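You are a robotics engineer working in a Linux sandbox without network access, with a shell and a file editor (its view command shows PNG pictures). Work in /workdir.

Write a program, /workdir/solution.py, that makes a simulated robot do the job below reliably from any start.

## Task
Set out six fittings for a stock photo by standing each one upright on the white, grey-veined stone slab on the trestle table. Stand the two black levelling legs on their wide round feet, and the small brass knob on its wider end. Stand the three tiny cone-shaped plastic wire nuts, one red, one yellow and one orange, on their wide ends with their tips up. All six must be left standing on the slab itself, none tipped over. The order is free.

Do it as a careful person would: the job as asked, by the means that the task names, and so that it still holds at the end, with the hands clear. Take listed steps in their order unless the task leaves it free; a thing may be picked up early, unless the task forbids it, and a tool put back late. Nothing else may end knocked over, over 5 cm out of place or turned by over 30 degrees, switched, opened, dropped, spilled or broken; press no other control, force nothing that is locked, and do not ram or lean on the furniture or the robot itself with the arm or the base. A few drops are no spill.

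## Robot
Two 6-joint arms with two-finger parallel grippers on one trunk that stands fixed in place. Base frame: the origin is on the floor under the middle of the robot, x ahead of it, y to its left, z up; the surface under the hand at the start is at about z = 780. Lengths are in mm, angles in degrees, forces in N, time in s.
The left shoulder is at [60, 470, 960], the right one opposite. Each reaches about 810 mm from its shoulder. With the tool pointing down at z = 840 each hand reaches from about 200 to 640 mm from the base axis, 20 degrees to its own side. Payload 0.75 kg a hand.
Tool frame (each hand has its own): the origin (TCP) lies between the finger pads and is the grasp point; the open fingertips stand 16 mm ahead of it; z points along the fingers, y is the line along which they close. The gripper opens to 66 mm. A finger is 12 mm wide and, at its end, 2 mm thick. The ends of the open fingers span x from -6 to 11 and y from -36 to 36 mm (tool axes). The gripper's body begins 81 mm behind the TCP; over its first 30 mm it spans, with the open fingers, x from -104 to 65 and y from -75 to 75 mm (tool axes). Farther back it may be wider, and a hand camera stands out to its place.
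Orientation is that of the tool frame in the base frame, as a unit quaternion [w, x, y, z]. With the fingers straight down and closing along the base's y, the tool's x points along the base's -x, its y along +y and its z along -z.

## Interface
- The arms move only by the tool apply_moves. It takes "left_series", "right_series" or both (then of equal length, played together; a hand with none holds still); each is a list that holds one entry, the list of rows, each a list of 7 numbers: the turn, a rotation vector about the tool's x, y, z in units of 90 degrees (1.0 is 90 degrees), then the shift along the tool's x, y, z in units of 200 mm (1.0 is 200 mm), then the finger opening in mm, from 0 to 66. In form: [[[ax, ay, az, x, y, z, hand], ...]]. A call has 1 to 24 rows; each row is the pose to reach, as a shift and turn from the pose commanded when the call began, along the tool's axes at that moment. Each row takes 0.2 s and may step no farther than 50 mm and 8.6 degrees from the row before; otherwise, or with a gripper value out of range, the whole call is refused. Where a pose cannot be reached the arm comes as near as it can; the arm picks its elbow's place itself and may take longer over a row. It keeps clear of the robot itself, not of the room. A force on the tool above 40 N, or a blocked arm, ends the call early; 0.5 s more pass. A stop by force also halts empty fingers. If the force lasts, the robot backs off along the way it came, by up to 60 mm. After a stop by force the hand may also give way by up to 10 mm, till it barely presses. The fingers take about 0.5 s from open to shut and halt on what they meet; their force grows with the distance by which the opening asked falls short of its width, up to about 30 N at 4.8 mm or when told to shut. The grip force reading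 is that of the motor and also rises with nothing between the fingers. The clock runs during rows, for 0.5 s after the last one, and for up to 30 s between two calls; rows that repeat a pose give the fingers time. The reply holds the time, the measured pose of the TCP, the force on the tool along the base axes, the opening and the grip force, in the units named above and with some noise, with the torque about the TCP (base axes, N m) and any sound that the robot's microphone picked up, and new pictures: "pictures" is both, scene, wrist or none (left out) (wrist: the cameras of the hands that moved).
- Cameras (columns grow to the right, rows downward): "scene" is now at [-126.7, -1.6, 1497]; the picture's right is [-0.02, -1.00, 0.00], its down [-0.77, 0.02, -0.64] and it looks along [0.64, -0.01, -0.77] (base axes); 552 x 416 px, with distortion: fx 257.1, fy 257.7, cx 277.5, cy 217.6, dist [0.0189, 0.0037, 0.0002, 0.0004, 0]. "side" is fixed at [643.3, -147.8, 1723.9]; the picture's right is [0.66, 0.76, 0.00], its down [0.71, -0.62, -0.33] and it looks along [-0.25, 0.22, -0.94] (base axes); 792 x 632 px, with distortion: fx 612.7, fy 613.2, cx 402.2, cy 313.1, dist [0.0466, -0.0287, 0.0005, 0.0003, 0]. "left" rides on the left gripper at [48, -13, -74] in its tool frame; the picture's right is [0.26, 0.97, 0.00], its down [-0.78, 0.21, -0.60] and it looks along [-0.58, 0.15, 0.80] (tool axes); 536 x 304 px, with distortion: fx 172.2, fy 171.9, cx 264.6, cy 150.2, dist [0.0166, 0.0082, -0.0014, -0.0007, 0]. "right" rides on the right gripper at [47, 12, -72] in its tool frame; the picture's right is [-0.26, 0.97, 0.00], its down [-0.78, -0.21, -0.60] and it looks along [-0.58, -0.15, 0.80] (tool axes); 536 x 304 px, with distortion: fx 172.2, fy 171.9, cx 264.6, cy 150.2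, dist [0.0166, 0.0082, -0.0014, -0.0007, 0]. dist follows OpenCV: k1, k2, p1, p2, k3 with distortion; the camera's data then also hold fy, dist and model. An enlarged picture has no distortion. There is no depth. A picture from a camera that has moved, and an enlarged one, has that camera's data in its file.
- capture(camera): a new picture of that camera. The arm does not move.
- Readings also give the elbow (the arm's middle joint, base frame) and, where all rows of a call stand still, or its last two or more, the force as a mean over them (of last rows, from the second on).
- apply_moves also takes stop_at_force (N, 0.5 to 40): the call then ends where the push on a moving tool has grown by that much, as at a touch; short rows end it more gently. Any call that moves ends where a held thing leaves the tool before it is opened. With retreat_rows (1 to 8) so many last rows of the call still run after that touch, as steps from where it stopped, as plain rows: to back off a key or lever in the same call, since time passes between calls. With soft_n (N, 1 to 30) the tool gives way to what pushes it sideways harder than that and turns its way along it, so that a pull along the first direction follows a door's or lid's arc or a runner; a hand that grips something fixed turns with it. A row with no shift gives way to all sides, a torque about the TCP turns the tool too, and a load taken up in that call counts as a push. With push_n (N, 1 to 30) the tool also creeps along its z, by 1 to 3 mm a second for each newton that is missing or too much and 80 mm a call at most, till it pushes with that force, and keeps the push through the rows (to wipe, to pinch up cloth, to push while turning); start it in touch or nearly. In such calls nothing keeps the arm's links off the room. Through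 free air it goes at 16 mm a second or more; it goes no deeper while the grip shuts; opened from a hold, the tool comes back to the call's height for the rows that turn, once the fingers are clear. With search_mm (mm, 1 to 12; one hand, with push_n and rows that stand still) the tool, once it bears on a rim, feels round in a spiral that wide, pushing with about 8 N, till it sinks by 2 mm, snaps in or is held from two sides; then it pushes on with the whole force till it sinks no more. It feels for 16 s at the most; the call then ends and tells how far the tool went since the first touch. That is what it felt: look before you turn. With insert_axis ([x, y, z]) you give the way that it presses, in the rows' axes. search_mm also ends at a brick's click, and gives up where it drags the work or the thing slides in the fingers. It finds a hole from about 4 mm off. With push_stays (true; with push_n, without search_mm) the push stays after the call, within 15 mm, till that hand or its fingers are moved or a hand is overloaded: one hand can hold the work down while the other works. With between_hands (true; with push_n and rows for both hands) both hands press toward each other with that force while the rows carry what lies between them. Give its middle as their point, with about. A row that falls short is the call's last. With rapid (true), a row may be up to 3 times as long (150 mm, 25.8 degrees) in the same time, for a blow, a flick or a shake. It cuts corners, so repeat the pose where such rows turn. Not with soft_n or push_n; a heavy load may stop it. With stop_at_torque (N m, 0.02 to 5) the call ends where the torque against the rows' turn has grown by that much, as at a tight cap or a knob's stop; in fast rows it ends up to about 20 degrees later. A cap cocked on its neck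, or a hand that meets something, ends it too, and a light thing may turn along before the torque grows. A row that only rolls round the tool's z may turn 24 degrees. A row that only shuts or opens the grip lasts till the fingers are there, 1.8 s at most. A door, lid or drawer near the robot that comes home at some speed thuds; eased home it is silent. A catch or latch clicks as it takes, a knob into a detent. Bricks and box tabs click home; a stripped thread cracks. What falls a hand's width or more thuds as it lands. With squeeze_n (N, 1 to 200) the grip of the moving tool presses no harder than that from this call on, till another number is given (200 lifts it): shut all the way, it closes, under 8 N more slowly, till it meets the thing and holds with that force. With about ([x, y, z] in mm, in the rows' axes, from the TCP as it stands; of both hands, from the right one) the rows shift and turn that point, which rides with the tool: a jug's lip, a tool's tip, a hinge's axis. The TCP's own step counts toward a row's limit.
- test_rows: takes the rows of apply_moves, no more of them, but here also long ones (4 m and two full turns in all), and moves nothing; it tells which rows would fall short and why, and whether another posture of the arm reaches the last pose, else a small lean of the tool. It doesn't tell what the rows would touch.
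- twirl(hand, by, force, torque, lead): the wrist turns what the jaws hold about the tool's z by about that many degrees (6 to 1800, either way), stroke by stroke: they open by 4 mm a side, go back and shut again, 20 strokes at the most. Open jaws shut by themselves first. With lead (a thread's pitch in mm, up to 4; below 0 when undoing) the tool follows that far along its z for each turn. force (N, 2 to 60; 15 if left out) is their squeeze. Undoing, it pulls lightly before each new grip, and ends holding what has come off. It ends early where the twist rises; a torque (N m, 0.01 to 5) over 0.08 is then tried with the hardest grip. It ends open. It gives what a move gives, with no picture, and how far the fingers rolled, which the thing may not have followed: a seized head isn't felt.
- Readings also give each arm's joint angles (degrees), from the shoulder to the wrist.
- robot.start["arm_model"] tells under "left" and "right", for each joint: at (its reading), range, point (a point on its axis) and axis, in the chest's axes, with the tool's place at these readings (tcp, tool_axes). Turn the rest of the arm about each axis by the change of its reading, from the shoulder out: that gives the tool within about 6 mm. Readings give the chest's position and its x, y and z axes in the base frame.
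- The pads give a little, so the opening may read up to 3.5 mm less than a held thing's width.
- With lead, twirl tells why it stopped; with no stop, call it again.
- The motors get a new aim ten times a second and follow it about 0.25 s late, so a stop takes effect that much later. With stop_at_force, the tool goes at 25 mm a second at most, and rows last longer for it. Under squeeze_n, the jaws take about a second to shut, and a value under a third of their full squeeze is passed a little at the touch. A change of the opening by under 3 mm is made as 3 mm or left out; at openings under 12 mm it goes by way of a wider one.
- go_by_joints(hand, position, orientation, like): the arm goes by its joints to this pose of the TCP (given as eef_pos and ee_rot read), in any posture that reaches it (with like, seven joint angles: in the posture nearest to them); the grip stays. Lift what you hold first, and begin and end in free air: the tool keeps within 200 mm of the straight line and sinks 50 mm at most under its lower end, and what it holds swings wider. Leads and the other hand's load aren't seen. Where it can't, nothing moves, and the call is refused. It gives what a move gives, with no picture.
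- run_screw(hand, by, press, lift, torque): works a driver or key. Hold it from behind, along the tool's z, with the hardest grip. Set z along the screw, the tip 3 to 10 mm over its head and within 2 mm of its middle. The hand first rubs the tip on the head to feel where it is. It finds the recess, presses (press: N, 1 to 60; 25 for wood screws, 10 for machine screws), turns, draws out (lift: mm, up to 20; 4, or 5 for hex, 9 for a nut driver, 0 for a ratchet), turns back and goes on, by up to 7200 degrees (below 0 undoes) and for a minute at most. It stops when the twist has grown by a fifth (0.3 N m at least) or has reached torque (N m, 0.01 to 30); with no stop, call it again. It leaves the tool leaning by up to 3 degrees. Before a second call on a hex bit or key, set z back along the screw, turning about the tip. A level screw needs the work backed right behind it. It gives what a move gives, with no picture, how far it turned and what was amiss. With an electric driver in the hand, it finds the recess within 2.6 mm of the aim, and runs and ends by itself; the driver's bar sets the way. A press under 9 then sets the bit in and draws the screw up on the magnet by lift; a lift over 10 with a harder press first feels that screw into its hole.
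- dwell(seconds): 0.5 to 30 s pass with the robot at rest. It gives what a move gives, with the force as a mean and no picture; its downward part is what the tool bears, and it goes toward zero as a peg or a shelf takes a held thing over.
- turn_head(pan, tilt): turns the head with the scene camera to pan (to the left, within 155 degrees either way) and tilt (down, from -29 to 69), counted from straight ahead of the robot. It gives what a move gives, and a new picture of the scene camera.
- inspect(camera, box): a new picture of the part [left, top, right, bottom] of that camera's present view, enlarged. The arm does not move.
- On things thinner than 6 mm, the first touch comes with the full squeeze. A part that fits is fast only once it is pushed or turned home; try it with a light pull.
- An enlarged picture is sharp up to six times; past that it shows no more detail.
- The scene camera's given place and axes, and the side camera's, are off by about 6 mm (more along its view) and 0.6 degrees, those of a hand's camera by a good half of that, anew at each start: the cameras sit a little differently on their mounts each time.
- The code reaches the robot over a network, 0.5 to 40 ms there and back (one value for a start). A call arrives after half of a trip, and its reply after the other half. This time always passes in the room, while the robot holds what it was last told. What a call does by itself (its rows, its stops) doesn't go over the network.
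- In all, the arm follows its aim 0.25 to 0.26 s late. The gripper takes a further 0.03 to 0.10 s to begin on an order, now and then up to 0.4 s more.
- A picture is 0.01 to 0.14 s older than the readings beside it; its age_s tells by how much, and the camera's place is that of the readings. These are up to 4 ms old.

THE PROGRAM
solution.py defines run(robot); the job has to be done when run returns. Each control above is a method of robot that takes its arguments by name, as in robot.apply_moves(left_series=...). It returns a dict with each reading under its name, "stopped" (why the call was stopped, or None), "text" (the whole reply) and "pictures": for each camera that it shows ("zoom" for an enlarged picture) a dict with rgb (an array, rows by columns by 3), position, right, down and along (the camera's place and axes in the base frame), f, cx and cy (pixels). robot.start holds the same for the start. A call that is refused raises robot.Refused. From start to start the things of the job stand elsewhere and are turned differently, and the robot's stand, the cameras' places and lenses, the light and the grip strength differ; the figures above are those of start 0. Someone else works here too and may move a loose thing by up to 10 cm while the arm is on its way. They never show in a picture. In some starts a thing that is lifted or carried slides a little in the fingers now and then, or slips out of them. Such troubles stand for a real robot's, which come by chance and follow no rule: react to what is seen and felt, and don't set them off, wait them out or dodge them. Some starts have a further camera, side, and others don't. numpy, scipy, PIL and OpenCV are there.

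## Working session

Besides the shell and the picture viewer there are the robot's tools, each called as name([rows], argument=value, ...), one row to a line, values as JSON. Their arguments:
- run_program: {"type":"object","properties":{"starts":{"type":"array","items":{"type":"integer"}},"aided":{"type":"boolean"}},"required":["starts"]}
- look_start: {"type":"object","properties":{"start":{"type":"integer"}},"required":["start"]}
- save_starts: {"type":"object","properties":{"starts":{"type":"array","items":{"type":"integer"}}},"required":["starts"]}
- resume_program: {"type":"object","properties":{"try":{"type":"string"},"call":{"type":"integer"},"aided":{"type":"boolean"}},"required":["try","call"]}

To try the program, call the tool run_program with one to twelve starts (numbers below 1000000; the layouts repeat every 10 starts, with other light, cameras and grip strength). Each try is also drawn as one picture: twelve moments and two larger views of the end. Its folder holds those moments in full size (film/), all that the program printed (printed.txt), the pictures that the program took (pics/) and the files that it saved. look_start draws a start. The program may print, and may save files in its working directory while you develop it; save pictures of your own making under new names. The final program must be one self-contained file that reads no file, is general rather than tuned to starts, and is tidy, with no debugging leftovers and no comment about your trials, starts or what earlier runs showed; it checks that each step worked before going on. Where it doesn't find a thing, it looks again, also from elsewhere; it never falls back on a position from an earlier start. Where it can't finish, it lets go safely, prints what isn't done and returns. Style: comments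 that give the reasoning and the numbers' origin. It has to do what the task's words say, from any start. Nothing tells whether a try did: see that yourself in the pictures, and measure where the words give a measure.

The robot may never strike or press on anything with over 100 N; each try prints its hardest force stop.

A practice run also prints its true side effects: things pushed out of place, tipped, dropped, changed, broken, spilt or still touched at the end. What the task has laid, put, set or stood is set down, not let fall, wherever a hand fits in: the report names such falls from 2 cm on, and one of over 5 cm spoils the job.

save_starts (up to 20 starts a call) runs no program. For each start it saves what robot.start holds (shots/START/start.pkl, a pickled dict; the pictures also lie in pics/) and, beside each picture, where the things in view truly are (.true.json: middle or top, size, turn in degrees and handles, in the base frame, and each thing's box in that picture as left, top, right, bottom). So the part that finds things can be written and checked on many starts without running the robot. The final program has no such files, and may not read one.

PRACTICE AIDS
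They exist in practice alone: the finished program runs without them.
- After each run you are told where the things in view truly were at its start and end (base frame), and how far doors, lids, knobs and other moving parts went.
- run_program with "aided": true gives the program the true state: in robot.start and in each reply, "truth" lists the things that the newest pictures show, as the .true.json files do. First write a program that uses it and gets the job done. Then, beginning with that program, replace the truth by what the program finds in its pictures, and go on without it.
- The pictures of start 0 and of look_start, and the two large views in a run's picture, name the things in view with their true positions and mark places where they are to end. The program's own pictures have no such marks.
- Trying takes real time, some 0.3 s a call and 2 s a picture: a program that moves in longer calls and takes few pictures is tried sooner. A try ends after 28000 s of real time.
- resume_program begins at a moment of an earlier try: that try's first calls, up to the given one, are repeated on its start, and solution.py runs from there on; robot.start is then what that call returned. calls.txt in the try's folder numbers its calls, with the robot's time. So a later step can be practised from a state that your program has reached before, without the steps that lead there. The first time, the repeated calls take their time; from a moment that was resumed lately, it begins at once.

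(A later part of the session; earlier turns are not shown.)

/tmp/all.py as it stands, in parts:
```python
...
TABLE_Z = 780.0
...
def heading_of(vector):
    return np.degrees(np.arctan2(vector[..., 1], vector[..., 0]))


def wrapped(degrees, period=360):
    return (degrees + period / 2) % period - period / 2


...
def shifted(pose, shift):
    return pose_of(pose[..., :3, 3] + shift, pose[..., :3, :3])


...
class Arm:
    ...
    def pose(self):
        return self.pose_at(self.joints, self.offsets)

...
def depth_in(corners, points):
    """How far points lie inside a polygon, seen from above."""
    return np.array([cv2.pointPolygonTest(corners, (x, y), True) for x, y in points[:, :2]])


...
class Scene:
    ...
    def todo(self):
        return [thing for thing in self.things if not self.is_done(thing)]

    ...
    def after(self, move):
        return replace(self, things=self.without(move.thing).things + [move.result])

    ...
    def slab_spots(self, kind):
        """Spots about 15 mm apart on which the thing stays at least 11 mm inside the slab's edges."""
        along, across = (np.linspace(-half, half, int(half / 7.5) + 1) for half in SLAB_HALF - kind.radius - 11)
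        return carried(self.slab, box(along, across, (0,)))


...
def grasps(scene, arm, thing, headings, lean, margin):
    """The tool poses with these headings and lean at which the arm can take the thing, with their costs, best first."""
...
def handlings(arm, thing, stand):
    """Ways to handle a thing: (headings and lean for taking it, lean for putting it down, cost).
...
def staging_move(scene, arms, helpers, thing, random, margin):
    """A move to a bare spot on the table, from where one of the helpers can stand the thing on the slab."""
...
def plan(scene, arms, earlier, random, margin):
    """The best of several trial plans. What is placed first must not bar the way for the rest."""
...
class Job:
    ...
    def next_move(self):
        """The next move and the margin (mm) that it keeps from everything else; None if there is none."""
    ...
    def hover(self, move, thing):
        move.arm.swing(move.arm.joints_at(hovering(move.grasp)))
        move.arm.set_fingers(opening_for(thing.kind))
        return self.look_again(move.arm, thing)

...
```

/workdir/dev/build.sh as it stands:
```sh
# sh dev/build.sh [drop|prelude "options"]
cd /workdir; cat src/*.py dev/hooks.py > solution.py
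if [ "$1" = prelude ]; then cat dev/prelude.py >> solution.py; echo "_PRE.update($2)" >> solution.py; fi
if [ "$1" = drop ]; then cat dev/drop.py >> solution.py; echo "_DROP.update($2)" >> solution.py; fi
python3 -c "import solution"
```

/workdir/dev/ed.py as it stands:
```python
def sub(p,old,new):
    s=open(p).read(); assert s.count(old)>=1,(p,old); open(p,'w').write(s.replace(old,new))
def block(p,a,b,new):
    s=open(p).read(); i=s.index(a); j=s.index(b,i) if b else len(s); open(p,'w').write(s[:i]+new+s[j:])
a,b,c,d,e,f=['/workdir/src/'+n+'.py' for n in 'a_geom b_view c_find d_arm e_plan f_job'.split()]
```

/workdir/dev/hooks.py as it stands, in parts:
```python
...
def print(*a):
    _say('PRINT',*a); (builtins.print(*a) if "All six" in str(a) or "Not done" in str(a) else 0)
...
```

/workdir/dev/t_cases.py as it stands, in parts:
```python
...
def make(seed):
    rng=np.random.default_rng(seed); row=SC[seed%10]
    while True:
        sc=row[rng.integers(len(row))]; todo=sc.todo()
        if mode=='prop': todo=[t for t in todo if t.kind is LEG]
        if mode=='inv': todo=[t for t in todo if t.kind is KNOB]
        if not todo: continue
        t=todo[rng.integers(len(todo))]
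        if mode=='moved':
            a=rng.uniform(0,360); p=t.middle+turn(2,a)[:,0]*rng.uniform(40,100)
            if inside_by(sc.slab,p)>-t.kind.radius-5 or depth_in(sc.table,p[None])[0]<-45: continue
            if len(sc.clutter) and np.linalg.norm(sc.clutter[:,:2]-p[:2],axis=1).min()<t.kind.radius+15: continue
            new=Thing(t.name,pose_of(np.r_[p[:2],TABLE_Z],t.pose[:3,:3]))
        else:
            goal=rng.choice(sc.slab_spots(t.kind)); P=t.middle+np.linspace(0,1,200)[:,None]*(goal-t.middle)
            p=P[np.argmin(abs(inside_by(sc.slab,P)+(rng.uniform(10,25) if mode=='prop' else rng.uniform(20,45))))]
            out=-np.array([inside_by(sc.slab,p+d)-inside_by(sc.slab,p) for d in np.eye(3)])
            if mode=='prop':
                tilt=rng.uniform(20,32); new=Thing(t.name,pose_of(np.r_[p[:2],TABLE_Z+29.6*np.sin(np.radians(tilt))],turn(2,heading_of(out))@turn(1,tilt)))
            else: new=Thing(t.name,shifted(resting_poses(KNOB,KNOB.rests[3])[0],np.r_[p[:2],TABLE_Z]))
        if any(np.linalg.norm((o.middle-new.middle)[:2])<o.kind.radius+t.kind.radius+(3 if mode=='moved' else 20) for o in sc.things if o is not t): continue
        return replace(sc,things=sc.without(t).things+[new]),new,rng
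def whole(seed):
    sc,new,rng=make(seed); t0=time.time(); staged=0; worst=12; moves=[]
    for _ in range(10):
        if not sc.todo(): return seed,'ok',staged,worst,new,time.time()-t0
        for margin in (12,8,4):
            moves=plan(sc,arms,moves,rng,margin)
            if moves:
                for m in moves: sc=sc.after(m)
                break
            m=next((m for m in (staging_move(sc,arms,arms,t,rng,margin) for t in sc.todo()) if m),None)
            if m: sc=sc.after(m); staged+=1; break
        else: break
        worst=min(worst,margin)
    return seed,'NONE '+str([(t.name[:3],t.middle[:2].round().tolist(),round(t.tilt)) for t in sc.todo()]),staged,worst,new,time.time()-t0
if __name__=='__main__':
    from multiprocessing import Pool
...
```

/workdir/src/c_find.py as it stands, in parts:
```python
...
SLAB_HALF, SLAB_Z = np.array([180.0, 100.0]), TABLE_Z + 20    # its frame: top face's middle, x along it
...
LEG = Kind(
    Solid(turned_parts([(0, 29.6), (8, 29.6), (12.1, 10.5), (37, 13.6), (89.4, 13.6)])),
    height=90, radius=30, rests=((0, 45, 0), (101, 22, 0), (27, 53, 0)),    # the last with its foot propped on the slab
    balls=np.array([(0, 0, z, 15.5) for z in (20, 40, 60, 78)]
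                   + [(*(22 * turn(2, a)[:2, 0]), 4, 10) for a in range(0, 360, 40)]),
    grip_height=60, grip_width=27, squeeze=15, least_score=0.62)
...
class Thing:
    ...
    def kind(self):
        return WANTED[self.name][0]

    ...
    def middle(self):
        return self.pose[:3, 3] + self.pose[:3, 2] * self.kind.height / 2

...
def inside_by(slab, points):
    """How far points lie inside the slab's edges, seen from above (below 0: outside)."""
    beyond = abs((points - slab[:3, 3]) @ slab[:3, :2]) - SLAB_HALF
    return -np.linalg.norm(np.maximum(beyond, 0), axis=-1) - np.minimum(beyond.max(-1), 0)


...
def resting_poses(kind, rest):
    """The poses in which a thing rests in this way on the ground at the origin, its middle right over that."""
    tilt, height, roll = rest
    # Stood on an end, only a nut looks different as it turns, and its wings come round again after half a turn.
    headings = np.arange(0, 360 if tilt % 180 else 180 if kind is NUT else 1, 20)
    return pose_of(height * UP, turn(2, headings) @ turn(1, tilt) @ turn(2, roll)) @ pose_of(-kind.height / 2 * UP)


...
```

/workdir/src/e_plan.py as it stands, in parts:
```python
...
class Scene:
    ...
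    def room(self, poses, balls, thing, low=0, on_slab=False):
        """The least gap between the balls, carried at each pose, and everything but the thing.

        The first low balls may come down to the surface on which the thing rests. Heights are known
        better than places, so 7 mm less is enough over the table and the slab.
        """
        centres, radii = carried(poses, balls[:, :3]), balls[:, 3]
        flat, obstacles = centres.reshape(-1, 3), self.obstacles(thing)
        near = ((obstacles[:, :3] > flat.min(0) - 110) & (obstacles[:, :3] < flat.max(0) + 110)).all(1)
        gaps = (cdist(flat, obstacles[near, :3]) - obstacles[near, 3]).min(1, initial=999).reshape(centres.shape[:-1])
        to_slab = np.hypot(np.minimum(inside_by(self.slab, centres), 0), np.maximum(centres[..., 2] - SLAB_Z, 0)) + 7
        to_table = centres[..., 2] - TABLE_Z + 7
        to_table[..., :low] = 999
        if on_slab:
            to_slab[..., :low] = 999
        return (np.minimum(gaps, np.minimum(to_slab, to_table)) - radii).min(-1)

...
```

```bash
cd /workdir && PYTHONPATH=dev python3 - <<'E'
from ed import *
sub(e,"np.maximum(centres[..., 2] - SLAB_Z, 0)) + 7\n","np.maximum(centres[..., 2] - SLAB_Z + 7, 0))\n")
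t='/workdir/dev/t_cases.py'
sub(t,"        if mode=='inv':","        if mode=='leg': todo=[t for t in todo if t.kind is LEG]\n        if mode=='inv':")
sub(t,"        else:\n            goal=","""        elif mode in('lie','leg'):
            if mode=='lie' and (t.kind is LEG or any(o.kind is LEG for o in todo) and rng.random()<0.8): continue
            goal=rng.choice(sc.slab_spots(t.kind)); f=0 if rng.random()<0.3 else rng.random()
            p=t.middle*(1-f)+goal*f+np.r_[rng.normal(0,20,2),0]
            if abs(inside_by(sc.slab,p))<t.kind.height/2+3 or depth_in(sc.table,p[None])[0]<-40: continue
            new=Thing(t.name,shifted(rng.choice(resting_poses(t.kind,t.kind.rests[1 if t.kind is LEG else rng.integers(1,3)])),np.r_[p[:2],SLAB_Z if inside_by(sc.slab,p)>0 else TABLE_Z]))
            if any(np.linalg.norm((o.middle-p)[:2])<o.kind.radius+t.kind.height/2+8 for o in sc.things if o is not t): continue
        else:
            goal=""")
sub(t,"(3 if mode=='moved' else 20)","(20 if mode in('prop','inv') else 3)")
block(t,"def whole(","if __name__",'''def whole(seed):
    sc,new,rng=make(seed); t0=time.time(); staged=0; worst=12
    job=Job.__new__(Job); job.arms=arms; job.moves=[]; job.random=rng
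    for _ in range(14):
        if not sc.todo(): return seed,'ok',staged,worst,new,time.time()-t0
        job.scene=sc; ch=job.next_move() or job.next_move()
        if ch is None: break
        m,margin=ch; worst=min(worst,margin); staged+=int(m.spot[2]<SLAB_Z); sc=sc.after(m)
        if len(job.moves)==len(sc.todo()) and m.spot[2]==SLAB_Z: return seed,'ok',staged,worst,new,time.time()-t0
    return seed,'NONE '+str([(t.name[:3],t.middle[:2].round().tolist(),round(t.tilt),round(float(heading_of(t.pose[:3,2])))) for t in sc.todo()]),staged,worst,new,time.time()-t0
''')
E
cd dev; export OMP_NUM_THREADS=1; time python3 t_cases.py leg 40; time python3 t_cases.py lie 60
```

```text
leg Counter({('ok', 0, 12): 21, ('ok', 1, 12): 17, ('NONE', 0, 12): 1, ('ok', 1, 4): 1}) max time 40.8
4 NONE [('lev', [600.0, 84.0], 101, 60)] disturbed lev [600.  84. 822.] edge 50
lie Counter({('ok', 1, 12): 30, ('ok', 0, 12): 24, ('NONE', 0, 12): 5, ('ok', 1, 4): 1}) max time 8.4
36 NONE [('ora', [589.0, 9.0], 102, -40)] disturbed ora [589.   9. 806.] edge 53
37 NONE [('red', [628.0, 54.0], 99, 20)] disturbed red [628.  54. 805.] edge 58
44 NONE [('ora', [740.0, 194.0], 102, 0)] disturbed ora [740. 194. 806.] edge 16
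47 NONE [('red', [615.0, 169.0], 102, 100)] disturbed red [615. 169. 806.] edge 79
56 NONE [('bra', [662.0, -5.0], 113, 160)] disturbed bra [662.  -5. 814.] edge 73
real	1m50.716s
user	3m12.094s
sys	0m0.091s

real	0m48.410s
user	1m34.983s
sys	0m0.080s
```

```bash
cd /workdir && PYTHONPATH=dev python3 - <<'E'
from ed import *
block(f,"    def next_move(self):","    def hover(",'''    def next_move(self):
        """The next move and the margin (mm) that it keeps from everything else; None if there is none."""
        for margin in (12, 8, 4):
            self.moves = plan(self.scene, self.arms, self.moves, self.random, margin)
            # What cannot go straight to the slab is seen to first, while there is still room for it.
            for thing in self.scene.todo():
                if all(move.thing is not thing for move in self.moves):
                    move = staging_move(self.scene, self.arms, self.arms, thing, self.random, margin)
                    if move is not None:
                        return move, margin
            if self.moves:
                return self.moves.pop(0), margin
        return None

''')
E
cd dev; export OMP_NUM_THREADS=1; time python3 t_cases.py leg 40; time python3 t_cases.py lie 60
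cat > /tmp/dbg.py <<'E'
import sys; sys.argv=['x','lie']; sys.path.insert(0,'/workdir/dev')
from t_cases import *
for seed in (36,37,44,47,56):
    sc,new,rng=make(seed); print(seed,[(t.name[:3],t.middle[:2].round().tolist()) for t in sc.things])
    for arm in arms:
        for mg in (-99,4):
            print('  ',arm.side,mg,[(lean,[round(float(wrapped(heading_of(-p[:3,0])))) for c,p in grasps(sc,arm,new,h,lean,mg)]) for h,lean,put,_ in handlings(arm,new,False) if grasps(sc,arm,new,h,lean,mg)][:3])
E
python3 /tmp/dbg.py | cut -c1-250
```

```text
leg Counter({('ok', 0, 12): 21, ('ok', 1, 12): 18, ('NONE', 0, 12): 1}) max time 7.0
4 NONE [('lev', [600.0, 84.0], 101, 60)] disturbed lev [600.  84. 822.] edge 50
lie Counter({('ok', 1, 12): 30, ('ok', 0, 12): 24, ('NONE', 0, 12): 5, ('ok', 1, 4): 1}) max time 7.0
36 NONE [('ora', [589.0, 9.0], 102, -40)] disturbed ora [589.   9. 806.] edge 53
37 NONE [('red', [628.0, 54.0], 99, 20)] disturbed red [628.  54. 805.] edge 58
44 NONE [('ora', [740.0, 194.0], 102, 0)] disturbed ora [740. 194. 806.] edge 16
47 NONE [('red', [615.0, 169.0], 102, 100)] disturbed red [615. 169. 806.] edge 79
56 NONE [('bra', [662.0, -5.0], 113, 160)] disturbed bra [662.  -5. 814.] edge 73
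36 [('lev', [611.0, 170.0]), ('lev', [590.0, 61.0]), ('red', [466.0, -65.0]), ('yel', [586.0, -71.0]), ('bra', [642.0, -204.0]), ('ora', [589.0, 9.0])]
   left -99 [(31, [-40, -48]), (38, [-40, -48, -32, -56, -24, -64, -16]), (45, [-40, -32, -48, -56, -24, -64, -16])]
   left 4 []
   right -99 [(38, [50, 42, 58, 34, 26]), (45, [50, 42, 58, 34, 66, 26])]
   right 4 [(38, [50, 58]), (45, [50, 58, 66])]
37 [('lev', [570.0, 212.0]), ('lev', [566.0, 98.0]), ('bra', [558.0, -185.0]), ('yel', [529.0, -27.0]), ('red', [628.0, 54.0])]
   left -99 [(38, [-46, -54, -62]), (45, [-4]), (45, [-54, -46, -62, -70])]
   left 4 []
   right -99 []
   right 4 []
44 [('lev', [606.0, 41.0]), ('yel', [375.0, -124.0]), ('lev', [627.0, 147.0]), ('red', [595.0, 229.0]), ('bra', [600.0, -56.0]), ('ora', [740.0, 194.0])]
   left -99 [(45, [-16, -8, -24])]
   left 4 []
   right -99 []
   right 4 []
47 [('lev', [570.0, 213.0]), ('lev', [566.0, 99.0]), ('bra', [616.0, -40.0]), ('yel', [529.0, -27.0]), ('red', [615.0, 169.0])]
   left -99 [(16, [-56, -64]), (16, [-6, 2, -14, 10]), (24, [-56, -64, -72, -80])]
   left 4 []
   right -99 []
   right 4 []
56 [('ora', [500.0, -15.0]), ('lev', [611.0, 170.0]), ('lev', [590.0, 61.0]), ('red', [466.0, -65.0]), ('yel', [586.0, -71.0]), ('bra', [662.0, -5.0])]
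   left -99 []
   left 4 []
   right -99 []
   right 4 []
real	0m48.849s
user	1m35.045s
sys	0m0.088s

real	0m43.364s
user	1m24.412s
sys	0m0.095s
```

```bash
cd /workdir && sh dev/build.sh
```

```text
(no output)
```

run_program(starts=[120,121,122,123,124,125,126,127,128,129])

```text
start 120: the program ran to its end; ended at 306 s after 309 calls; force stops 0; side effects: none; picture: runs/021_start120/film.png
truly, at the start (base frame, mm): levelling leg middle [432.0, 266.0, 825.0], turned 84.0 degrees; quartz sample slab middle [613.0, 82.0, 790.0], turned -83.0 degrees; levelling leg middle [638.0, 380.0, 825.0], turned -98.0 degrees; brass cabinet knob middle [525.0, -192.0, 794.0], turned -102.0 degrees; red wire nut middle [463.0, 133.0, 792.0], turned 146.0 degrees; yellow wire nut middle [435.0, 20.0, 792.0], turned -162.0 degrees; orange wire nut middle [427.0, -58.0, 792.0], turned 23.0 degrees; magazine slide middle [390.0, 569.0, 816.0], slid to 0.0 (shut 0.0, open 125.0); safety nose middle [519.0, 536.0, 810.0], slid to -0.0 (shut 0.0, open 6.0); strip of brads middle [419.0, 570.0, 810.0], turned 90.0 degrees; nailer magazine middle [410.0, 569.0, 795.0], slid to -0.0 (shut 0.0, open 0.0); magazine catch middle [324.0, 581.0, 816.0], turned to -0.0 degrees (shut 0.0, open 90.0)
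truly, at the end (base frame, mm): levelling leg middle [624.0, 195.0, 845.0], turned 104.0 degrees; quartz sample slab middle [613.0, 82.0, 790.0], turned -83.0 degrees; levelling leg middle [568.0, 95.0, 845.0], turned -126.0 degrees; brass cabinet knob middle [571.0, -63.0, 814.0], turned -95.0 degrees; red wire nut middle [536.0, 216.0, 812.0], turned 151.0 degrees; yellow wire nut middle [541.0, 157.0, 812.0], turned 149.0 degrees; orange wire nut middle [556.0, 8.0, 812.0], turned 65.0 degrees; magazine slide middle [390.0, 569.0, 816.0], slid to 0.0 (shut 0.0, open 125.0); strip of brads middle [419.0, 570.0, 810.0], turned 90.0 degrees; magazine catch middle [324.0, 581.0, 816.0], turned to -0.0 degrees (shut 0.0, open 90.0); air hose coupler middle [348.0, 700.0, 854.0], turned -90.0 degrees; safety nose middle [519.0, 536.0, 810.0], slid to -0.0 (shut 0.0, open 6.0); air coupler lock sleeve middle [348.0, 700.0, 853.0], turned to 0.0 degrees (shut 0.0, open 60.0); nailer magazine middle [410.0, 569.0, 795.0], slid to -0.0 (shut 0.0, open 0.0); nailer trigger middle [466.0, 660.0, 809.0], slid to -0.0 (shut 0.0, open 6.0); brad nailer middle [439.0, 638.0, 808.0], turned -90.0 degrees
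truly, parts that move: magazine slide slides from 0 (shut) to 125 (open) mm: 0 at the start, 0 to 0 on the way, 0 at the end; safety nose slides from 0 (shut) to 6 (open) mm: -0 at the start, -0 to -0 on the way, -0 at the end; nailer magazine slides from 0 (shut) to 0 (open) mm: -0 at the start, -0 to -0 on the way, -0 at the end; magazine catch turns from 0 (shut) to 90 (open) degrees: -0 at the start, -0 to -0 on the way, -0 at the end; air coupler lock sleeve turns from 0 (shut) to 60 (open) degrees: 0 at the start, 0 to 0 on the way, 0 at the end; nailer trigger slides from 0 (shut) to 6 (open) mm: -0 at the start, -0 to -0 on the way, -0 at the end; orbit sander switch turns from -25 (shut) to 25 (open) degrees: -25 at the start, -25 to -25 on the way, -25 at the end; orbit sander battery latch turns from 0 (shut) to 22 (open) degrees: 0 at the start, 0 to 0 on the way, 0 at the end
All six fittings stand on the slab.

start 121: the program ran to its end; ended at 274 s after 280 calls; force stops 0; side effects: none; picture: runs/021_start121/film.png
truly, at the start (base frame, mm): levelling leg middle [341.0, 26.0, 825.0], turned -173.0 degrees; quartz sample slab middle [577.0, 62.0, 790.0], turned 89.0 degrees; levelling leg middle [369.0, 323.0, 825.0], turned 177.0 degrees; brass cabinet knob middle [436.0, -55.0, 794.0], turned 159.0 degrees; red wire nut middle [418.0, 73.0, 792.0], turned 20.0 degrees; yellow wire nut middle [340.0, -115.0, 792.0], turned -130.0 degrees; orange wire nut middle [384.0, -179.0, 792.0], turned -46.0 degrees; spare strip of brads middle [634.0, 350.0, 782.0], turned -180.0 degrees; safety nose middle [519.0, 486.0, 810.0], slid to -0.0 (shut 0.0, open 6.0); magazine slide middle [390.0, 519.0, 816.0], slid to 0.0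 (shut 0.0, open 125.0); strip of brads middle [419.0, 520.0, 810.0], turned 90.0 degrees; nailer magazine middle [409.0, 519.0, 795.0], slid to -0.0 (shut 0.0, open 0.0); magazine catch middle [324.0, 531.0, 816.0], turned to -0.0 degrees (shut 0.0, open 90.0)
truly, at the end (base frame, mm): levelling leg middle [567.0, -49.0, 845.0], turned 165.0 degrees; quartz sample slab middle [577.0, 62.0, 790.0], turned 89.0 degrees; levelling leg middle [554.0, 176.0, 845.0], turned -176.0 degrees; brass cabinet knob middle [584.0, 64.0, 814.0], turned 146.0 degrees; red wire nut middle [516.0, 101.0, 812.0], turned -60.0 degrees; yellow wire nut middle [499.0, -96.0, 812.0], turned -120.0 degrees; orange wire nut middle [516.0, 23.0, 812.0], turned -130.0 degrees; air hose coupler middle [348.0, 650.0, 854.0], turned -90.0 degrees; air coupler lock sleeve middle [348.0, 650.0, 853.0], turned to 0.0 degrees (shut 0.0, open 60.0); magazine slide middle [390.0, 519.0, 816.0], slid to 0.0 (shut 0.0, open 125.0); strip of brads middle [419.0, 520.0, 810.0], turned 90.0 degrees; magazine catch middle [324.0, 531.0, 816.0], turned to -0.0 degrees (shut 0.0, open 90.0); nailer trigger middle [466.0, 610.0, 809.0], slid to -0.0 (shut 0.0, open 6.0); nailer magazine middle [409.0, 519.0, 795.0], slid to -0.0 (shut 0.0, open 0.0); brad nailer middle [439.0, 588.0, 808.0], turned -90.0 degrees; safety nose middle [519.0, 486.0, 810.0], slid to -0.0 (shut 0.0, open 6.0)
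truly, parts that move: safety nose slides from 0 (shut) to 6 (open) mm: -0 at the start, -0 to -0 on the way, -0 at the end; magazine slide slides from 0 (shut) to 125 (open) mm: 0 at the start, 0 to 0 on the way, 0 at the end; nailer magazine slides from 0 (shut) to 0 (open) mm: -0 at the start, -0 to -0 on the way, -0 at the end; magazine catch turns from 0 (shut) to 90 (open) degrees: -0 at the start, -0 to -0 on the way, -0 at the end; air coupler lock sleeve turns from 0 (shut) to 60 (open) degrees: 0 at the start, 0 to 0 on the way, 0 at the end; nailer trigger slides from 0 (shut) to 6 (open) mm: -0 at the start, -0 to -0 on the way, -0 at the end; orbit sander battery latch turns from 0 (shut) to 22 (open) degrees: 0 at the start, 0 to 0 on the way, 0 at the end; orbit sander switch turns from -25 (shut) to 25 (open) degrees: -25 at the start, -25 to -25 on the way, -25 at the end
All six fittings stand on the slab.

start 122: the program ran to its end; ended at 344 s after 360 calls; force stops 0; side effects: leg tipped; picture: runs/021_start122/film.png
truly, at the start (base frame, mm): levelling leg middle [359.0, 257.0, 825.0], turned 26.0 degrees; quartz sample slab middle [640.0, 60.0, 790.0], turned 90.0 degrees; levelling leg middle [422.0, 356.0, 825.0], turned -153.0 degrees; brass cabinet knob middle [457.0, -225.0, 794.0], turned -100.0 degrees; red wire nut middle [513.0, 195.0, 792.0], turned 48.0 degrees; yellow wire nut middle [555.0, -193.0, 792.0], turned 138.0 degrees; orange wire nut middle [335.0, -53.0, 792.0], turned -56.0 degrees; spare strip of brads middle [700.0, 360.0, 782.0], turned -180.0 degrees
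truly, at the end (base frame, mm): levelling leg middle [347.0, 272.0, 801.0], turned -36.0 degrees; quartz sample slab middle [640.0, 60.0, 790.0], turned 90.0 degrees; levelling leg middle [644.0, 166.0, 845.0], turned 107.0 degrees; brass cabinet knob middle [582.0, -21.0, 814.0], turned 0.0 degrees; red wire nut middle [576.0, 112.0, 812.0], turned -34.0 degrees; yellow wire nut middle [578.0, -85.0, 812.0], turned -147.0 degrees; orange wire nut middle [593.0, 67.0, 812.0], turned -36.0 degrees; magazine slide middle [390.0, 619.0, 816.0], slid to 0.0 (shut 0.0, open 125.0); strip of brads middle [419.0, 620.0, 810.0], turned 90.0 degrees; safety nose middle [519.0, 586.0, 810.0], slid to -0.0 (shut 0.0, open 6.0); magazine catch middle [324.0, 631.0, 816.0], turned to -0.0 degrees (shut 0.0, open 90.0); nailer magazine middle [410.0, 619.0, 795.0], slid to -0.0 (shut 0.0, open 0.0); air hose coupler middle [348.0, 750.0, 854.0], turned -90.0 degrees; air coupler lock sleeve middle [348.0, 750.0, 853.0], turned to 0.0 degrees (shut 0.0, open 60.0); nailer trigger middle [466.0, 710.0, 809.0], slid to -0.0 (shut 0.0, open 6.0); brad nailer middle [439.0, 688.0, 808.0], turned -90.0 degrees
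truly, parts that move: magazine slide slides from 0 (shut) to 125 (open) mm: 0 at the start, 0 to 0 on the way, 0 at the end; safety nose slides from 0 (shut) to 6 (open) mm: -0 at the start, -0 to -0 on the way, -0 at the end; magazine catch turns from 0 (shut) to 90 (open) degrees: -0 at the start, -0 to -0 on the way, -0 at the end; nailer magazine slides from 0 (shut) to 0 (open) mm: -0 at the start, -0 to -0 on the way, -0 at the end; air coupler lock sleeve turns from 0 (shut) to 60 (open) degrees: 0 at the start, 0 to 0 on the way, 0 at the end; nailer trigger slides from 0 (shut) to 6 (open) mm: -0 at the start, -0 to -0 on the way, -0 at the end; orbit sander battery latch turns from 0 (shut) to 22 (open) degrees: 0 at the start, 0 to 0 on the way, 0 at the end
Not done: levelling leg not standing on the slab

start 123: the program ran to its end; ended at 324 s after 318 calls; force stops 0; side effects: none; picture: runs/021_start123/film.png
truly, at the start (base frame, mm): levelling leg middle [434.0, 77.0, 825.0], turned 59.0 degrees; quartz sample slab middle [663.0, 97.0, 790.0], turned 92.0 degrees; levelling leg middle [419.0, 275.0, 825.0], turned 160.0 degrees; brass cabinet knob middle [563.0, -219.0, 794.0], turned 3.0 degrees; red wire nut middle [325.0, 38.0, 792.0], turned -16.0 degrees; yellow wire nut middle [438.0, -120.0, 792.0], turned 13.0 degrees; orange wire nut middle [324.0, -103.0, 792.0], turned -116.0 degrees
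truly, at the end (base frame, mm): levelling leg middle [651.0, 174.0, 845.0], turned 88.0 degrees; quartz sample slab middle [663.0, 97.0, 790.0], turned 92.0 degrees; levelling leg middle [637.0, 63.0, 845.0], turned 67.0 degrees; brass cabinet knob middle [614.0, -46.0, 814.0], turned 88.0 degrees; red wire nut middle [596.0, 236.0, 812.0], turned -4.0 degrees; yellow wire nut middle [600.0, 117.0, 812.0], turned 101.0 degrees; orange wire nut middle [658.0, 241.0, 812.0], turned -24.0 degrees; magazine slide middle [390.0, 569.0, 816.0], slid to 0.0 (shut 0.0, open 125.0); strip of brads middle [419.0, 570.0, 810.0], turned 90.0 degrees; magazine catch middle [324.0, 581.0, 816.0], turned to -0.0 degrees (shut 0.0, open 90.0); air hose coupler middle [348.0, 700.0, 854.0], turned -90.0 degrees; air coupler lock sleeve middle [348.0, 700.0, 853.0], turned to 0.0 degrees (shut 0.0, open 60.0); safety nose middle [519.0, 536.0, 810.0], slid to -0.0 (shut 0.0, open 6.0); nailer magazine middle [410.0, 569.0, 795.0], slid to -0.0 (shut 0.0, open 0.0); nailer trigger middle [466.0, 660.0, 809.0], slid to -0.0 (shut 0.0, open 6.0); brad nailer middle [439.0, 638.0, 808.0], turned -90.0 degrees
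truly, parts that move: magazine slide slides from 0 (shut) to 125 (open) mm: 0 at the start, 0 to 0 on the way, 0 at the end; magazine catch turns from 0 (shut) to 90 (open) degrees: -0 at the start, -0 to -0 on the way, -0 at the end; air coupler lock sleeve turns from 0 (shut) to 60 (open) degrees: 0 at the start, 0 to 0 on the way, 0 at the end; safety nose slides from 0 (shut) to 6 (open) mm: -0 at the start, -0 to -0 on the way, -0 at the end; nailer magazine slides from 0 (shut) to 0 (open) mm: -0 at the start, -0 to -0 on the way, -0 at the end; nailer trigger slides from 0 (shut) to 6 (open) mm: -0 at the start, -0 to -0 on the way, -0 at the end; orbit sander battery latch turns from 0 (shut) to 22 (open) degrees: 0 at the start, 0 to 0 on the way, 0 at the end; orbit sander switch turns from -25 (shut) to 25 (open) degrees: -25 at the start, -25 to -25 on the way, -25 at the end
All six fittings stand on the slab.

start 124: the program ran to its end; ended at 288 s after 296 calls; force stops 0; side effects: none; picture: runs/021_start124/film.png
truly, at the start (base frame, mm): levelling leg middle [419.0, 132.0, 825.0], turned -33.0 degrees; quartz sample slab middle [659.0, 84.0, 790.0], turned -93.0 degrees; levelling leg middle [504.0, 330.0, 825.0], turned 114.0 degrees; brass cabinet knob middle [589.0, -171.0, 794.0], turned 78.0 degrees; red wire nut middle [488.0, 143.0, 792.0], turned -61.0 degrees; yellow wire nut middle [386.0, -124.0, 792.0], turned -54.0 degrees; orange wire nut middle [409.0, -17.0, 792.0], turned -171.0 degrees
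truly, at the end (base frame, mm): levelling leg middle [632.0, 54.0, 845.0], turned 55.0 degrees; quartz sample slab middle [659.0, 84.0, 790.0], turned -93.0 degrees; levelling leg middle [620.0, 164.0, 845.0], turned 102.0 degrees; brass cabinet knob middle [592.0, -53.0, 814.0], turned 88.0 degrees; red wire nut middle [668.0, 227.0, 812.0], turned -44.0 degrees; yellow wire nut middle [576.0, 6.0, 812.0], turned -39.0 degrees; orange wire nut middle [604.0, 229.0, 812.0], turned 157.0 degrees; magazine slide middle [440.0, 619.0, 816.0], slid to 0.0 (shut 0.0, open 125.0); magazine catch middle [374.0, 631.0, 816.0], turned to -0.0 degrees (shut 0.0, open 90.0); nailer magazine middle [460.0, 619.0, 795.0], slid to -0.0 (shut 0.0, open 0.0); air hose coupler middle [398.0, 750.0, 854.0], turned -90.0 degrees; air coupler lock sleeve middle [398.0, 750.0, 853.0], turned to 0.0 degrees (shut 0.0, open 60.0); safety nose middle [569.0, 586.0, 810.0], slid to -0.0 (shut 0.0, open 6.0); nailer trigger middle [516.0, 710.0, 809.0], slid to -0.0 (shut 0.0, open 6.0); brad nailer middle [489.0, 688.0, 808.0], turned -90.0 degrees
truly, parts that move: magazine slide slides from 0 (shut) to 125 (open) mm: 0 at the start, 0 to 0 on the way, 0 at the end; magazine catch turns from 0 (shut) to 90 (open) degrees: -0 at the start, -0 to -0 on the way, -0 at the end; nailer magazine slides from 0 (shut) to 0 (open) mm: -0 at the start, -0 to -0 on the way, -0 at the end; air coupler lock sleeve turns from 0 (shut) to 60 (open) degrees: 0 at the start, 0 to 0 on the way, 0 at the end; safety nose slides from 0 (shut) to 6 (open) mm: -0 at the start, -0 to -0 on the way, -0 at the end; nailer trigger slides from 0 (shut) to 6 (open) mm: -0 at the start, -0 to -0 on the way, -0 at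 the end; orbit sander battery latch turns from 0 (shut) to 22 (open) degrees: 0 at the start, 0 to 0 on the way, 0 at the end; orbit sander switch turns from -25 (shut) to 25 (open) degrees: -25 at the start, -25 to -25 on the way, -25 at the end
All six fittings stand on the slab.

start 125: the program ran to its end; ended at 336 s after 338 calls; force stops 0; side effects: none; picture: runs/021_start125/film.png
truly, at the start (base frame, mm): levelling leg middle [493.0, 318.0, 825.0], turned 101.0 degrees; quartz sample slab middle [640.0, 182.0, 790.0], turned 90.0 degrees; levelling leg middle [349.0, 380.0, 825.0], turned 102.0 degrees; brass cabinet knob middle [505.0, -103.0, 794.0], turned -12.0 degrees; red wire nut middle [369.0, 233.0, 792.0], turned -111.0 degrees; yellow wire nut middle [356.0, 26.0, 792.0], turned -132.0 degrees; orange wire nut middle [311.0, 62.0, 792.0], turned -49.0 degrees; magazine slide middle [390.0, 619.0, 816.0], slid to 0.0 (shut 0.0, open 125.0); magazine catch middle [324.0, 631.0, 816.0], turned to -0.0 degrees (shut 0.0, open 90.0); nailer magazine middle [410.0, 619.0, 795.0], slid to -0.0 (shut 0.0, open 0.0); safety nose middle [519.0, 586.0, 810.0], slid to -0.0 (shut 0.0, open 6.0); air hose coupler middle [348.0, 750.0, 854.0], turned -90.0 degrees; air coupler lock sleeve middle [348.0, 750.0, 853.0], turned to 0.0 degrees (shut 0.0, open 60.0); nailer trigger middle [466.0, 710.0, 809.0], slid to -0.0 (shut 0.0, open 6.0); brad nailer middle [439.0, 688.0, 808.0], turned -90.0 degrees; spare strip of brads middle [700.0, 482.0, 782.0], turned -180.0 degrees
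truly, at the end (base frame, mm): levelling leg middle [598.0, 181.0, 845.0], turned 80.0 degrees; quartz sample slab middle [640.0, 182.0, 790.0], turned 90.0 degrees; levelling leg middle [647.0, 289.0, 845.0], turned 103.0 degrees; brass cabinet knob middle [664.0, 91.0, 814.0], turned 8.0 degrees; red wire nut middle [575.0, 325.0, 812.0], turned -16.0 degrees; yellow wire nut middle [580.0, 38.0, 812.0], turned -37.0 degrees; orange wire nut middle [576.0, 99.0, 812.0], turned -17.0 degrees; magazine slide middle [390.0, 619.0, 816.0], slid to 0.0 (shut 0.0, open 125.0); safety nose middle [519.0, 586.0, 810.0], slid to -0.0 (shut 0.0, open 6.0); magazine catch middle [324.0, 631.0, 816.0], turned to -0.0 degrees (shut 0.0, open 90.0); nailer magazine middle [410.0, 619.0, 795.0], slid to -0.0 (shut 0.0, open 0.0); air hose coupler middle [348.0, 750.0, 854.0], turned -90.0 degrees; air coupler lock sleeve middle [348.0, 750.0, 853.0], turned to 0.0 degrees (shut 0.0, open 60.0); nailer trigger middle [466.0, 710.0, 809.0], slid to -0.0 (shut 0.0, open 6.0); brad nailer middle [439.0, 688.0, 808.0], turned -90.0 degrees; spare strip of brads middle [700.0, 482.0, 782.0], turned -180.0 degrees
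truly, parts that move: magazine slide slides from 0 (shut) to 125 (open) mm: 0 at the start, 0 to 0 on the way, 0 at the end; magazine catch turns from 0 (shut) to 90 (open) degrees: -0 at the start, -0 to -0 on the way, -0 at the end; nailer magazine slides from 0 (shut) to 0 (open) mm: -0 at the start, -0 to -0 on the way, -0 at the end; safety nose slides from 0 (shut) to 6 (open) mm: -0 at the start, -0 to -0 on the way, -0 at the end; air coupler lock sleeve turns from 0 (shut) to 60 (open) degrees: 0 at the start, 0 to 0 on the way, 0 at the end; nailer trigger slides from 0 (shut) to 6 (open) mm: -0 at the start, -0 to -0 on the way, -0 at the end; orbit sander battery latch turns from 0 (shut) to 22 (open) degrees: 0 at the start, 0 to 0 on the way, 0 at the end; orbit sander switch turns from -25 (shut) to 25 (open) degrees: -25 at the start, -25 to -25 on the way, -25 at the end
All six fittings stand on the slab.

start 126: the program ran to its end; ended at 310 s after 309 calls; force stops 0; side effects: none; picture: runs/021_start126/film.png
truly, at the start (base frame, mm): levelling leg middle [438.0, 57.0, 825.0], turned -155.0 degrees; quartz sample slab middle [640.0, 64.0, 790.0], turned 90.0 degrees; levelling leg middle [421.0, 347.0, 825.0], turned 160.0 degrees; brass cabinet knob middle [645.0, -202.0, 794.0], turned -70.0 degrees; red wire nut middle [470.0, -62.0, 792.0], turned -30.0 degrees; yellow wire nut middle [393.0, -181.0, 792.0], turned -48.0 degrees; orange wire nut middle [504.0, -12.0, 792.0], turned 12.0 degrees
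truly, at the end (base frame, mm): levelling leg middle [610.0, 17.0, 845.0], turned 142.0 degrees; quartz sample slab middle [640.0, 64.0, 790.0], turned 90.0 degrees; levelling leg middle [593.0, 124.0, 845.0], turned 147.0 degrees; brass cabinet knob middle [599.0, -48.0, 814.0], turned -70.0 degrees; red wire nut middle [654.0, 207.0, 812.0], turned -21.0 degrees; yellow wire nut middle [577.0, -85.0, 812.0], turned -141.0 degrees; orange wire nut middle [574.0, 193.0, 812.0], turned -3.0 degrees; magazine slide middle [390.0, 619.0, 816.0], slid to 0.0 (shut 0.0, open 125.0); strip of brads middle [419.0, 620.0, 810.0], turned 90.0 degrees; magazine catch middle [324.0, 631.0, 816.0], turned to -0.0 degrees (shut 0.0, open 90.0); nailer magazine middle [410.0, 619.0, 795.0], slid to -0.0 (shut 0.0, open 0.0); air hose coupler middle [348.0, 750.0, 854.0], turned -90.0 degrees; air coupler lock sleeve middle [348.0, 750.0, 853.0], turned to 0.0 degrees (shut 0.0, open 60.0); nailer trigger middle [466.0, 710.0, 809.0], slid to -0.0 (shut 0.0, open 6.0); brad nailer middle [439.0, 688.0, 808.0], turned -90.0 degrees
truly, parts that move: magazine slide slides from 0 (shut) to 125 (open) mm: 0 at the start, 0 to 0 on the way, 0 at the end; magazine catch turns from 0 (shut) to 90 (open) degrees: -0 at the start, -0 to -0 on the way, -0 at the end; nailer magazine slides from 0 (shut) to 0 (open) mm: -0 at the start, -0 to -0 on the way, -0 at the end; air coupler lock sleeve turns from 0 (shut) to 60 (open) degrees: 0 at the start, 0 to 0 on the way, 0 at the end; nailer trigger slides from 0 (shut) to 6 (open) mm: -0 at the start, -0 to -0 on the way, -0 at the end; safety nose slides from 0 (shut) to 6 (open) mm: -0 at the start, -0 to -0 on the way, -0 at the end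; orbit sander battery latch turns from 0 (shut) to 22 (open) degrees: 0 at the start, 0 to 0 on the way, 0 at the end; orbit sander switch turns from -25 (shut) to 25 (open) degrees: -25 at the start, -25 to -25 on the way, -25 at the end
All six fittings stand on the slab.

start 127: the program ran to its end; ended at 285 s after 290 calls; force stops 0; side effects: none; picture: runs/021_start127/film.png
truly, at the start (base frame, mm): levelling leg middle [372.0, 230.0, 825.0], turned 49.0 degrees; quartz sample slab middle [588.0, 97.0, 790.0], turned 85.0 degrees; levelling leg middle [438.0, 455.0, 825.0], turned 107.0 degrees; brass cabinet knob middle [554.0, -188.0, 794.0], turned 157.0 degrees; red wire nut middle [422.0, 120.0, 792.0], turned 16.0 degrees; yellow wire nut middle [449.0, -143.0, 792.0], turned 28.0 degrees; orange wire nut middle [324.0, 71.0, 792.0], turned -176.0 degrees
truly, at the end (base frame, mm): levelling leg middle [545.0, 99.0, 845.0], turned 49.0 degrees; quartz sample slab middle [588.0, 97.0, 790.0], turned 85.0 degrees; levelling leg middle [604.0, 204.0, 845.0], turned 85.0 degrees; brass cabinet knob middle [601.0, -13.0, 814.0], turned -120.0 degrees; red wire nut middle [537.0, 245.0, 812.0], turned -26.0 degrees; yellow wire nut middle [513.0, -42.0, 812.0], turned 41.0 degrees; orange wire nut middle [519.0, 17.0, 812.0], turned 158.0 degrees; magazine slide middle [390.0, 569.0, 816.0], slid to 0.0 (shut 0.0, open 125.0); magazine catch middle [324.0, 581.0, 816.0], turned to -0.0 degrees (shut 0.0, open 90.0); air hose coupler middle [348.0, 700.0, 854.0], turned -90.0 degrees; air coupler lock sleeve middle [348.0, 700.0, 853.0], turned to 0.0 degrees (shut 0.0, open 60.0); safety nose middle [519.0, 536.0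, 810.0], slid to -0.0 (shut 0.0, open 6.0); nailer magazine middle [409.0, 569.0, 795.0], slid to -0.0 (shut 0.0, open 0.0); nailer trigger middle [466.0, 660.0, 809.0], slid to -0.0 (shut 0.0, open 6.0); brad nailer middle [439.0, 638.0, 808.0], turned -90.0 degrees; spare strip of brads middle [652.0, 400.0, 782.0], turned -180.0 degrees
truly, parts that move: magazine slide slides from 0 (shut) to 125 (open) mm: 0 at the start, 0 to 0 on the way, 0 at the end; magazine catch turns from 0 (shut) to 90 (open) degrees: -0 at the start, -0 to -0 on the way, -0 at the end; air coupler lock sleeve turns from 0 (shut) to 60 (open) degrees: 0 at the start, 0 to 0 on the way, 0 at the end; safety nose slides from 0 (shut) to 6 (open) mm: -0 at the start, -0 to -0 on the way, -0 at the end; nailer magazine slides from 0 (shut) to 0 (open) mm: -0 at the start, -0 to -0 on the way, -0 at the end; nailer trigger slides from 0 (shut) to 6 (open) mm: -0 at the start, -0 to -0 on the way, -0 at the end; orbit sander battery latch turns from 0 (shut) to 22 (open) degrees: 0 at the start, 0 to 0 on the way, 0 at the end; orbit sander switch turns from -25 (shut) to 25 (open) degrees: -25 at the start, -25 to -25 on the way, -25 at the end
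All six fittings stand on the slab.

start 128: the program ran to its end; ended at 320 s after 321 calls; force stops 0; side effects: none; picture: runs/021_start128/film.png
truly, at the start (base frame, mm): levelling leg middle [366.0, 64.0, 825.0], turned 76.0 degrees; quartz sample slab middle [661.0, -86.0, 790.0], turned 84.0 degrees; levelling leg middle [476.0, 187.0, 825.0], turned -98.0 degrees; brass cabinet knob middle [536.0, -375.0, 794.0], turned -108.0 degrees; red wire nut middle [469.0, -261.0, 792.0], turned 137.0 degrees; yellow wire nut middle [490.0, -359.0, 792.0], turned 148.0 degrees; orange wire nut middle [345.0, -185.0, 792.0], turned 163.0 degrees; magazine slide middle [390.0, 419.0, 816.0], slid to 0.0 (shut 0.0, open 125.0); strip of brads middle [419.0, 420.0, 810.0], turned 90.0 degrees; safety nose middle [519.0, 386.0, 810.0], slid to -0.0 (shut 0.0, open 6.0); magazine catch middle [324.0, 431.0, 816.0], turned to -0.0 degrees (shut 0.0, open 90.0); nailer magazine middle [410.0, 419.0, 795.0], slid to -0.0 (shut 0.0, open 0.0); spare strip of brads middle [700.0, 163.0, 782.0], turned -180.0 degrees
truly, at the end (base frame, mm): levelling leg middle [613.0, -114.0, 845.0], turned 45.0 degrees; quartz sample slab middle [661.0, -86.0, 790.0], turned 84.0 degrees; levelling leg middle [630.0, 42.0, 845.0], turned -171.0 degrees; brass cabinet knob middle [689.0, -186.0, 814.0], turned 178.0 degrees; red wire nut middle [568.0, -237.0, 812.0], turned -155.0 degrees; yellow wire nut middle [618.0, -212.0, 812.0], turned -155.0 degrees; orange wire nut middle [704.0, -237.0, 812.0], turned -155.0 degrees; air hose coupler middle [348.0, 550.0, 854.0], turned -90.0 degrees; air coupler lock sleeve middle [348.0, 550.0, 853.0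], turned to 0.0 degrees (shut 0.0, open 60.0); nailer trigger middle [466.0, 510.0, 809.0], slid to -0.0 (shut 0.0, open 6.0); brad nailer middle [439.0, 488.0, 808.0], turned -90.0 degrees; magazine slide middle [390.0, 419.0, 816.0], slid to 0.0 (shut 0.0, open 125.0); strip of brads middle [419.0, 420.0, 810.0], turned 90.0 degrees; magazine catch middle [324.0, 431.0, 816.0], turned to -0.0 degrees (shut 0.0, open 90.0); nailer magazine middle [410.0, 419.0, 795.0], slid to -0.0 (shut 0.0, open 0.0); safety nose middle [519.0, 386.0, 810.0], slid to -0.0 (shut 0.0, open 6.0)
truly, parts that move: magazine slide slides from 0 (shut) to 125 (open) mm: 0 at the start, 0 to 0 on the way, 0 at the end; safety nose slides from 0 (shut) to 6 (open) mm: -0 at the start, -0 to -0 on the way, -0 at the end; magazine catch turns from 0 (shut) to 90 (open) degrees: -0 at the start, -0 to -0 on the way, -0 at the end; nailer magazine slides from 0 (shut) to 0 (open) mm: -0 at the start, -0 to -0 on the way, -0 at the end; air coupler lock sleeve turns from 0 (shut) to 60 (open) degrees: 0 at the start, 0 to 0 on the way, 0 at the end; nailer trigger slides from 0 (shut) to 6 (open) mm: -0 at the start, -0 to -0 on the way, -0 at the end; orbit sander battery latch turns from 0 (shut) to 22 (open) degrees: 0 at the start, 0 to 0 on the way, 0 at the end; orbit sander switch turns from -25 (shut) to 25 (open) degrees: -25 at the start, -25 to -25 on the way, -25 at the end
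All six fittings stand on the slab.

start 129: the program ran to its end; ended at 305 s after 311 calls; force stops 0; side effects: none; picture: runs/021_start129/film.png
truly, at the start (base frame, mm): levelling leg middle [410.0, 333.0, 825.0], turned 145.0 degrees; quartz sample slab middle [573.0, 150.0, 790.0], turned 90.0 degrees; levelling leg middle [336.0, 485.0, 825.0], turned 174.0 degrees; brass cabinet knob middle [404.0, -115.0, 794.0], turned 179.0 degrees; red wire nut middle [325.0, 176.0, 792.0], turned -108.0 degrees; yellow wire nut middle [438.0, -20.0, 792.0], turned 74.0 degrees; orange wire nut middle [356.0, -90.0, 792.0], turned -83.0 degrees; spare strip of brads middle [633.0, 450.0, 782.0], turned -180.0 degrees; safety nose middle [519.0, 586.0, 810.0], slid to -0.0 (shut 0.0, open 6.0); strip of brads middle [419.0, 620.0, 810.0], turned 90.0 degrees; magazine slide middle [390.0, 619.0, 816.0], slid to 0.0 (shut 0.0, open 125.0); nailer magazine middle [410.0, 619.0, 795.0], slid to -0.0 (shut 0.0, open 0.0); magazine catch middle [324.0, 631.0, 816.0], turned to -0.0 degrees (shut 0.0, open 90.0); nailer trigger middle [466.0, 710.0, 809.0], slid to -0.0 (shut 0.0, open 6.0); brad nailer middle [439.0, 688.0, 808.0], turned -90.0 degrees; air hose coupler middle [348.0, 750.0, 854.0], turned -90.0 degrees
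truly, at the end (base frame, mm): levelling leg middle [581.0, 261.0, 845.0], turned 144.0 degrees; quartz sample slab middle [573.0, 150.0, 790.0], turned 90.0 degrees; levelling leg middle [547.0, 165.0, 845.0], turned 149.0 degrees; brass cabinet knob middle [597.0, 43.0, 814.0], turned -169.0 degrees; red wire nut middle [511.0, 292.0, 812.0], turned -42.0 degrees; yellow wire nut middle [507.0, 21.0, 812.0], turned 132.0 degrees; orange wire nut middle [527.0, 82.0, 812.0], turned -20.0 degrees; magazine slide middle [390.0, 619.0, 816.0], slid to 0.0 (shut 0.0, open 125.0); strip of brads middle [419.0, 620.0, 810.0], turned 90.0 degrees; safety nose middle [519.0, 586.0, 810.0], slid to -0.0 (shut 0.0, open 6.0); magazine catch middle [324.0, 631.0, 816.0], turned to -0.0 degrees (shut 0.0, open 90.0); nailer magazine middle [410.0, 619.0, 795.0], slid to -0.0 (shut 0.0, open 0.0); air hose coupler middle [348.0, 750.0, 854.0], turned -90.0 degrees; air coupler lock sleeve middle [348.0, 750.0, 853.0], turned to 0.0 degrees (shut 0.0, open 60.0); nailer trigger middle [466.0, 710.0, 809.0], slid to -0.0 (shut 0.0, open 6.0); brad nailer middle [439.0, 688.0, 808.0], turned -90.0 degrees
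truly, parts that move: safety nose slides from 0 (shut) to 6 (open) mm: -0 at the start, -0 to -0 on the way, -0 at the end; magazine slide slides from 0 (shut) to 125 (open) mm: 0 at the start, 0 to 0 on the way, 0 at the end; nailer magazine slides from 0 (shut) to 0 (open) mm: -0 at the start, -0 to -0 on the way, -0 at the end; magazine catch turns from 0 (shut) to 90 (open) degrees: -0 at the start, -0 to -0 on the way, -0 at the end; nailer trigger slides from 0 (shut) to 6 (open) mm: -0 at the start, -0 to -0 on the way, -0 at the end; air coupler lock sleeve turns from 0 (shut) to 60 (open) degrees: 0 at the start, 0 to 0 on the way, 0 at the end; orbit sander battery latch turns from 0 (shut) to 22 (open) degrees: 0 at the start, 0 to 0 on the way, 0 at the end; orbit sander switch turns from -25 (shut) to 25 (open) degrees: -25 at the start, -25 to -25 on the way, -25 at the end
All six fittings stand on the slab.
```

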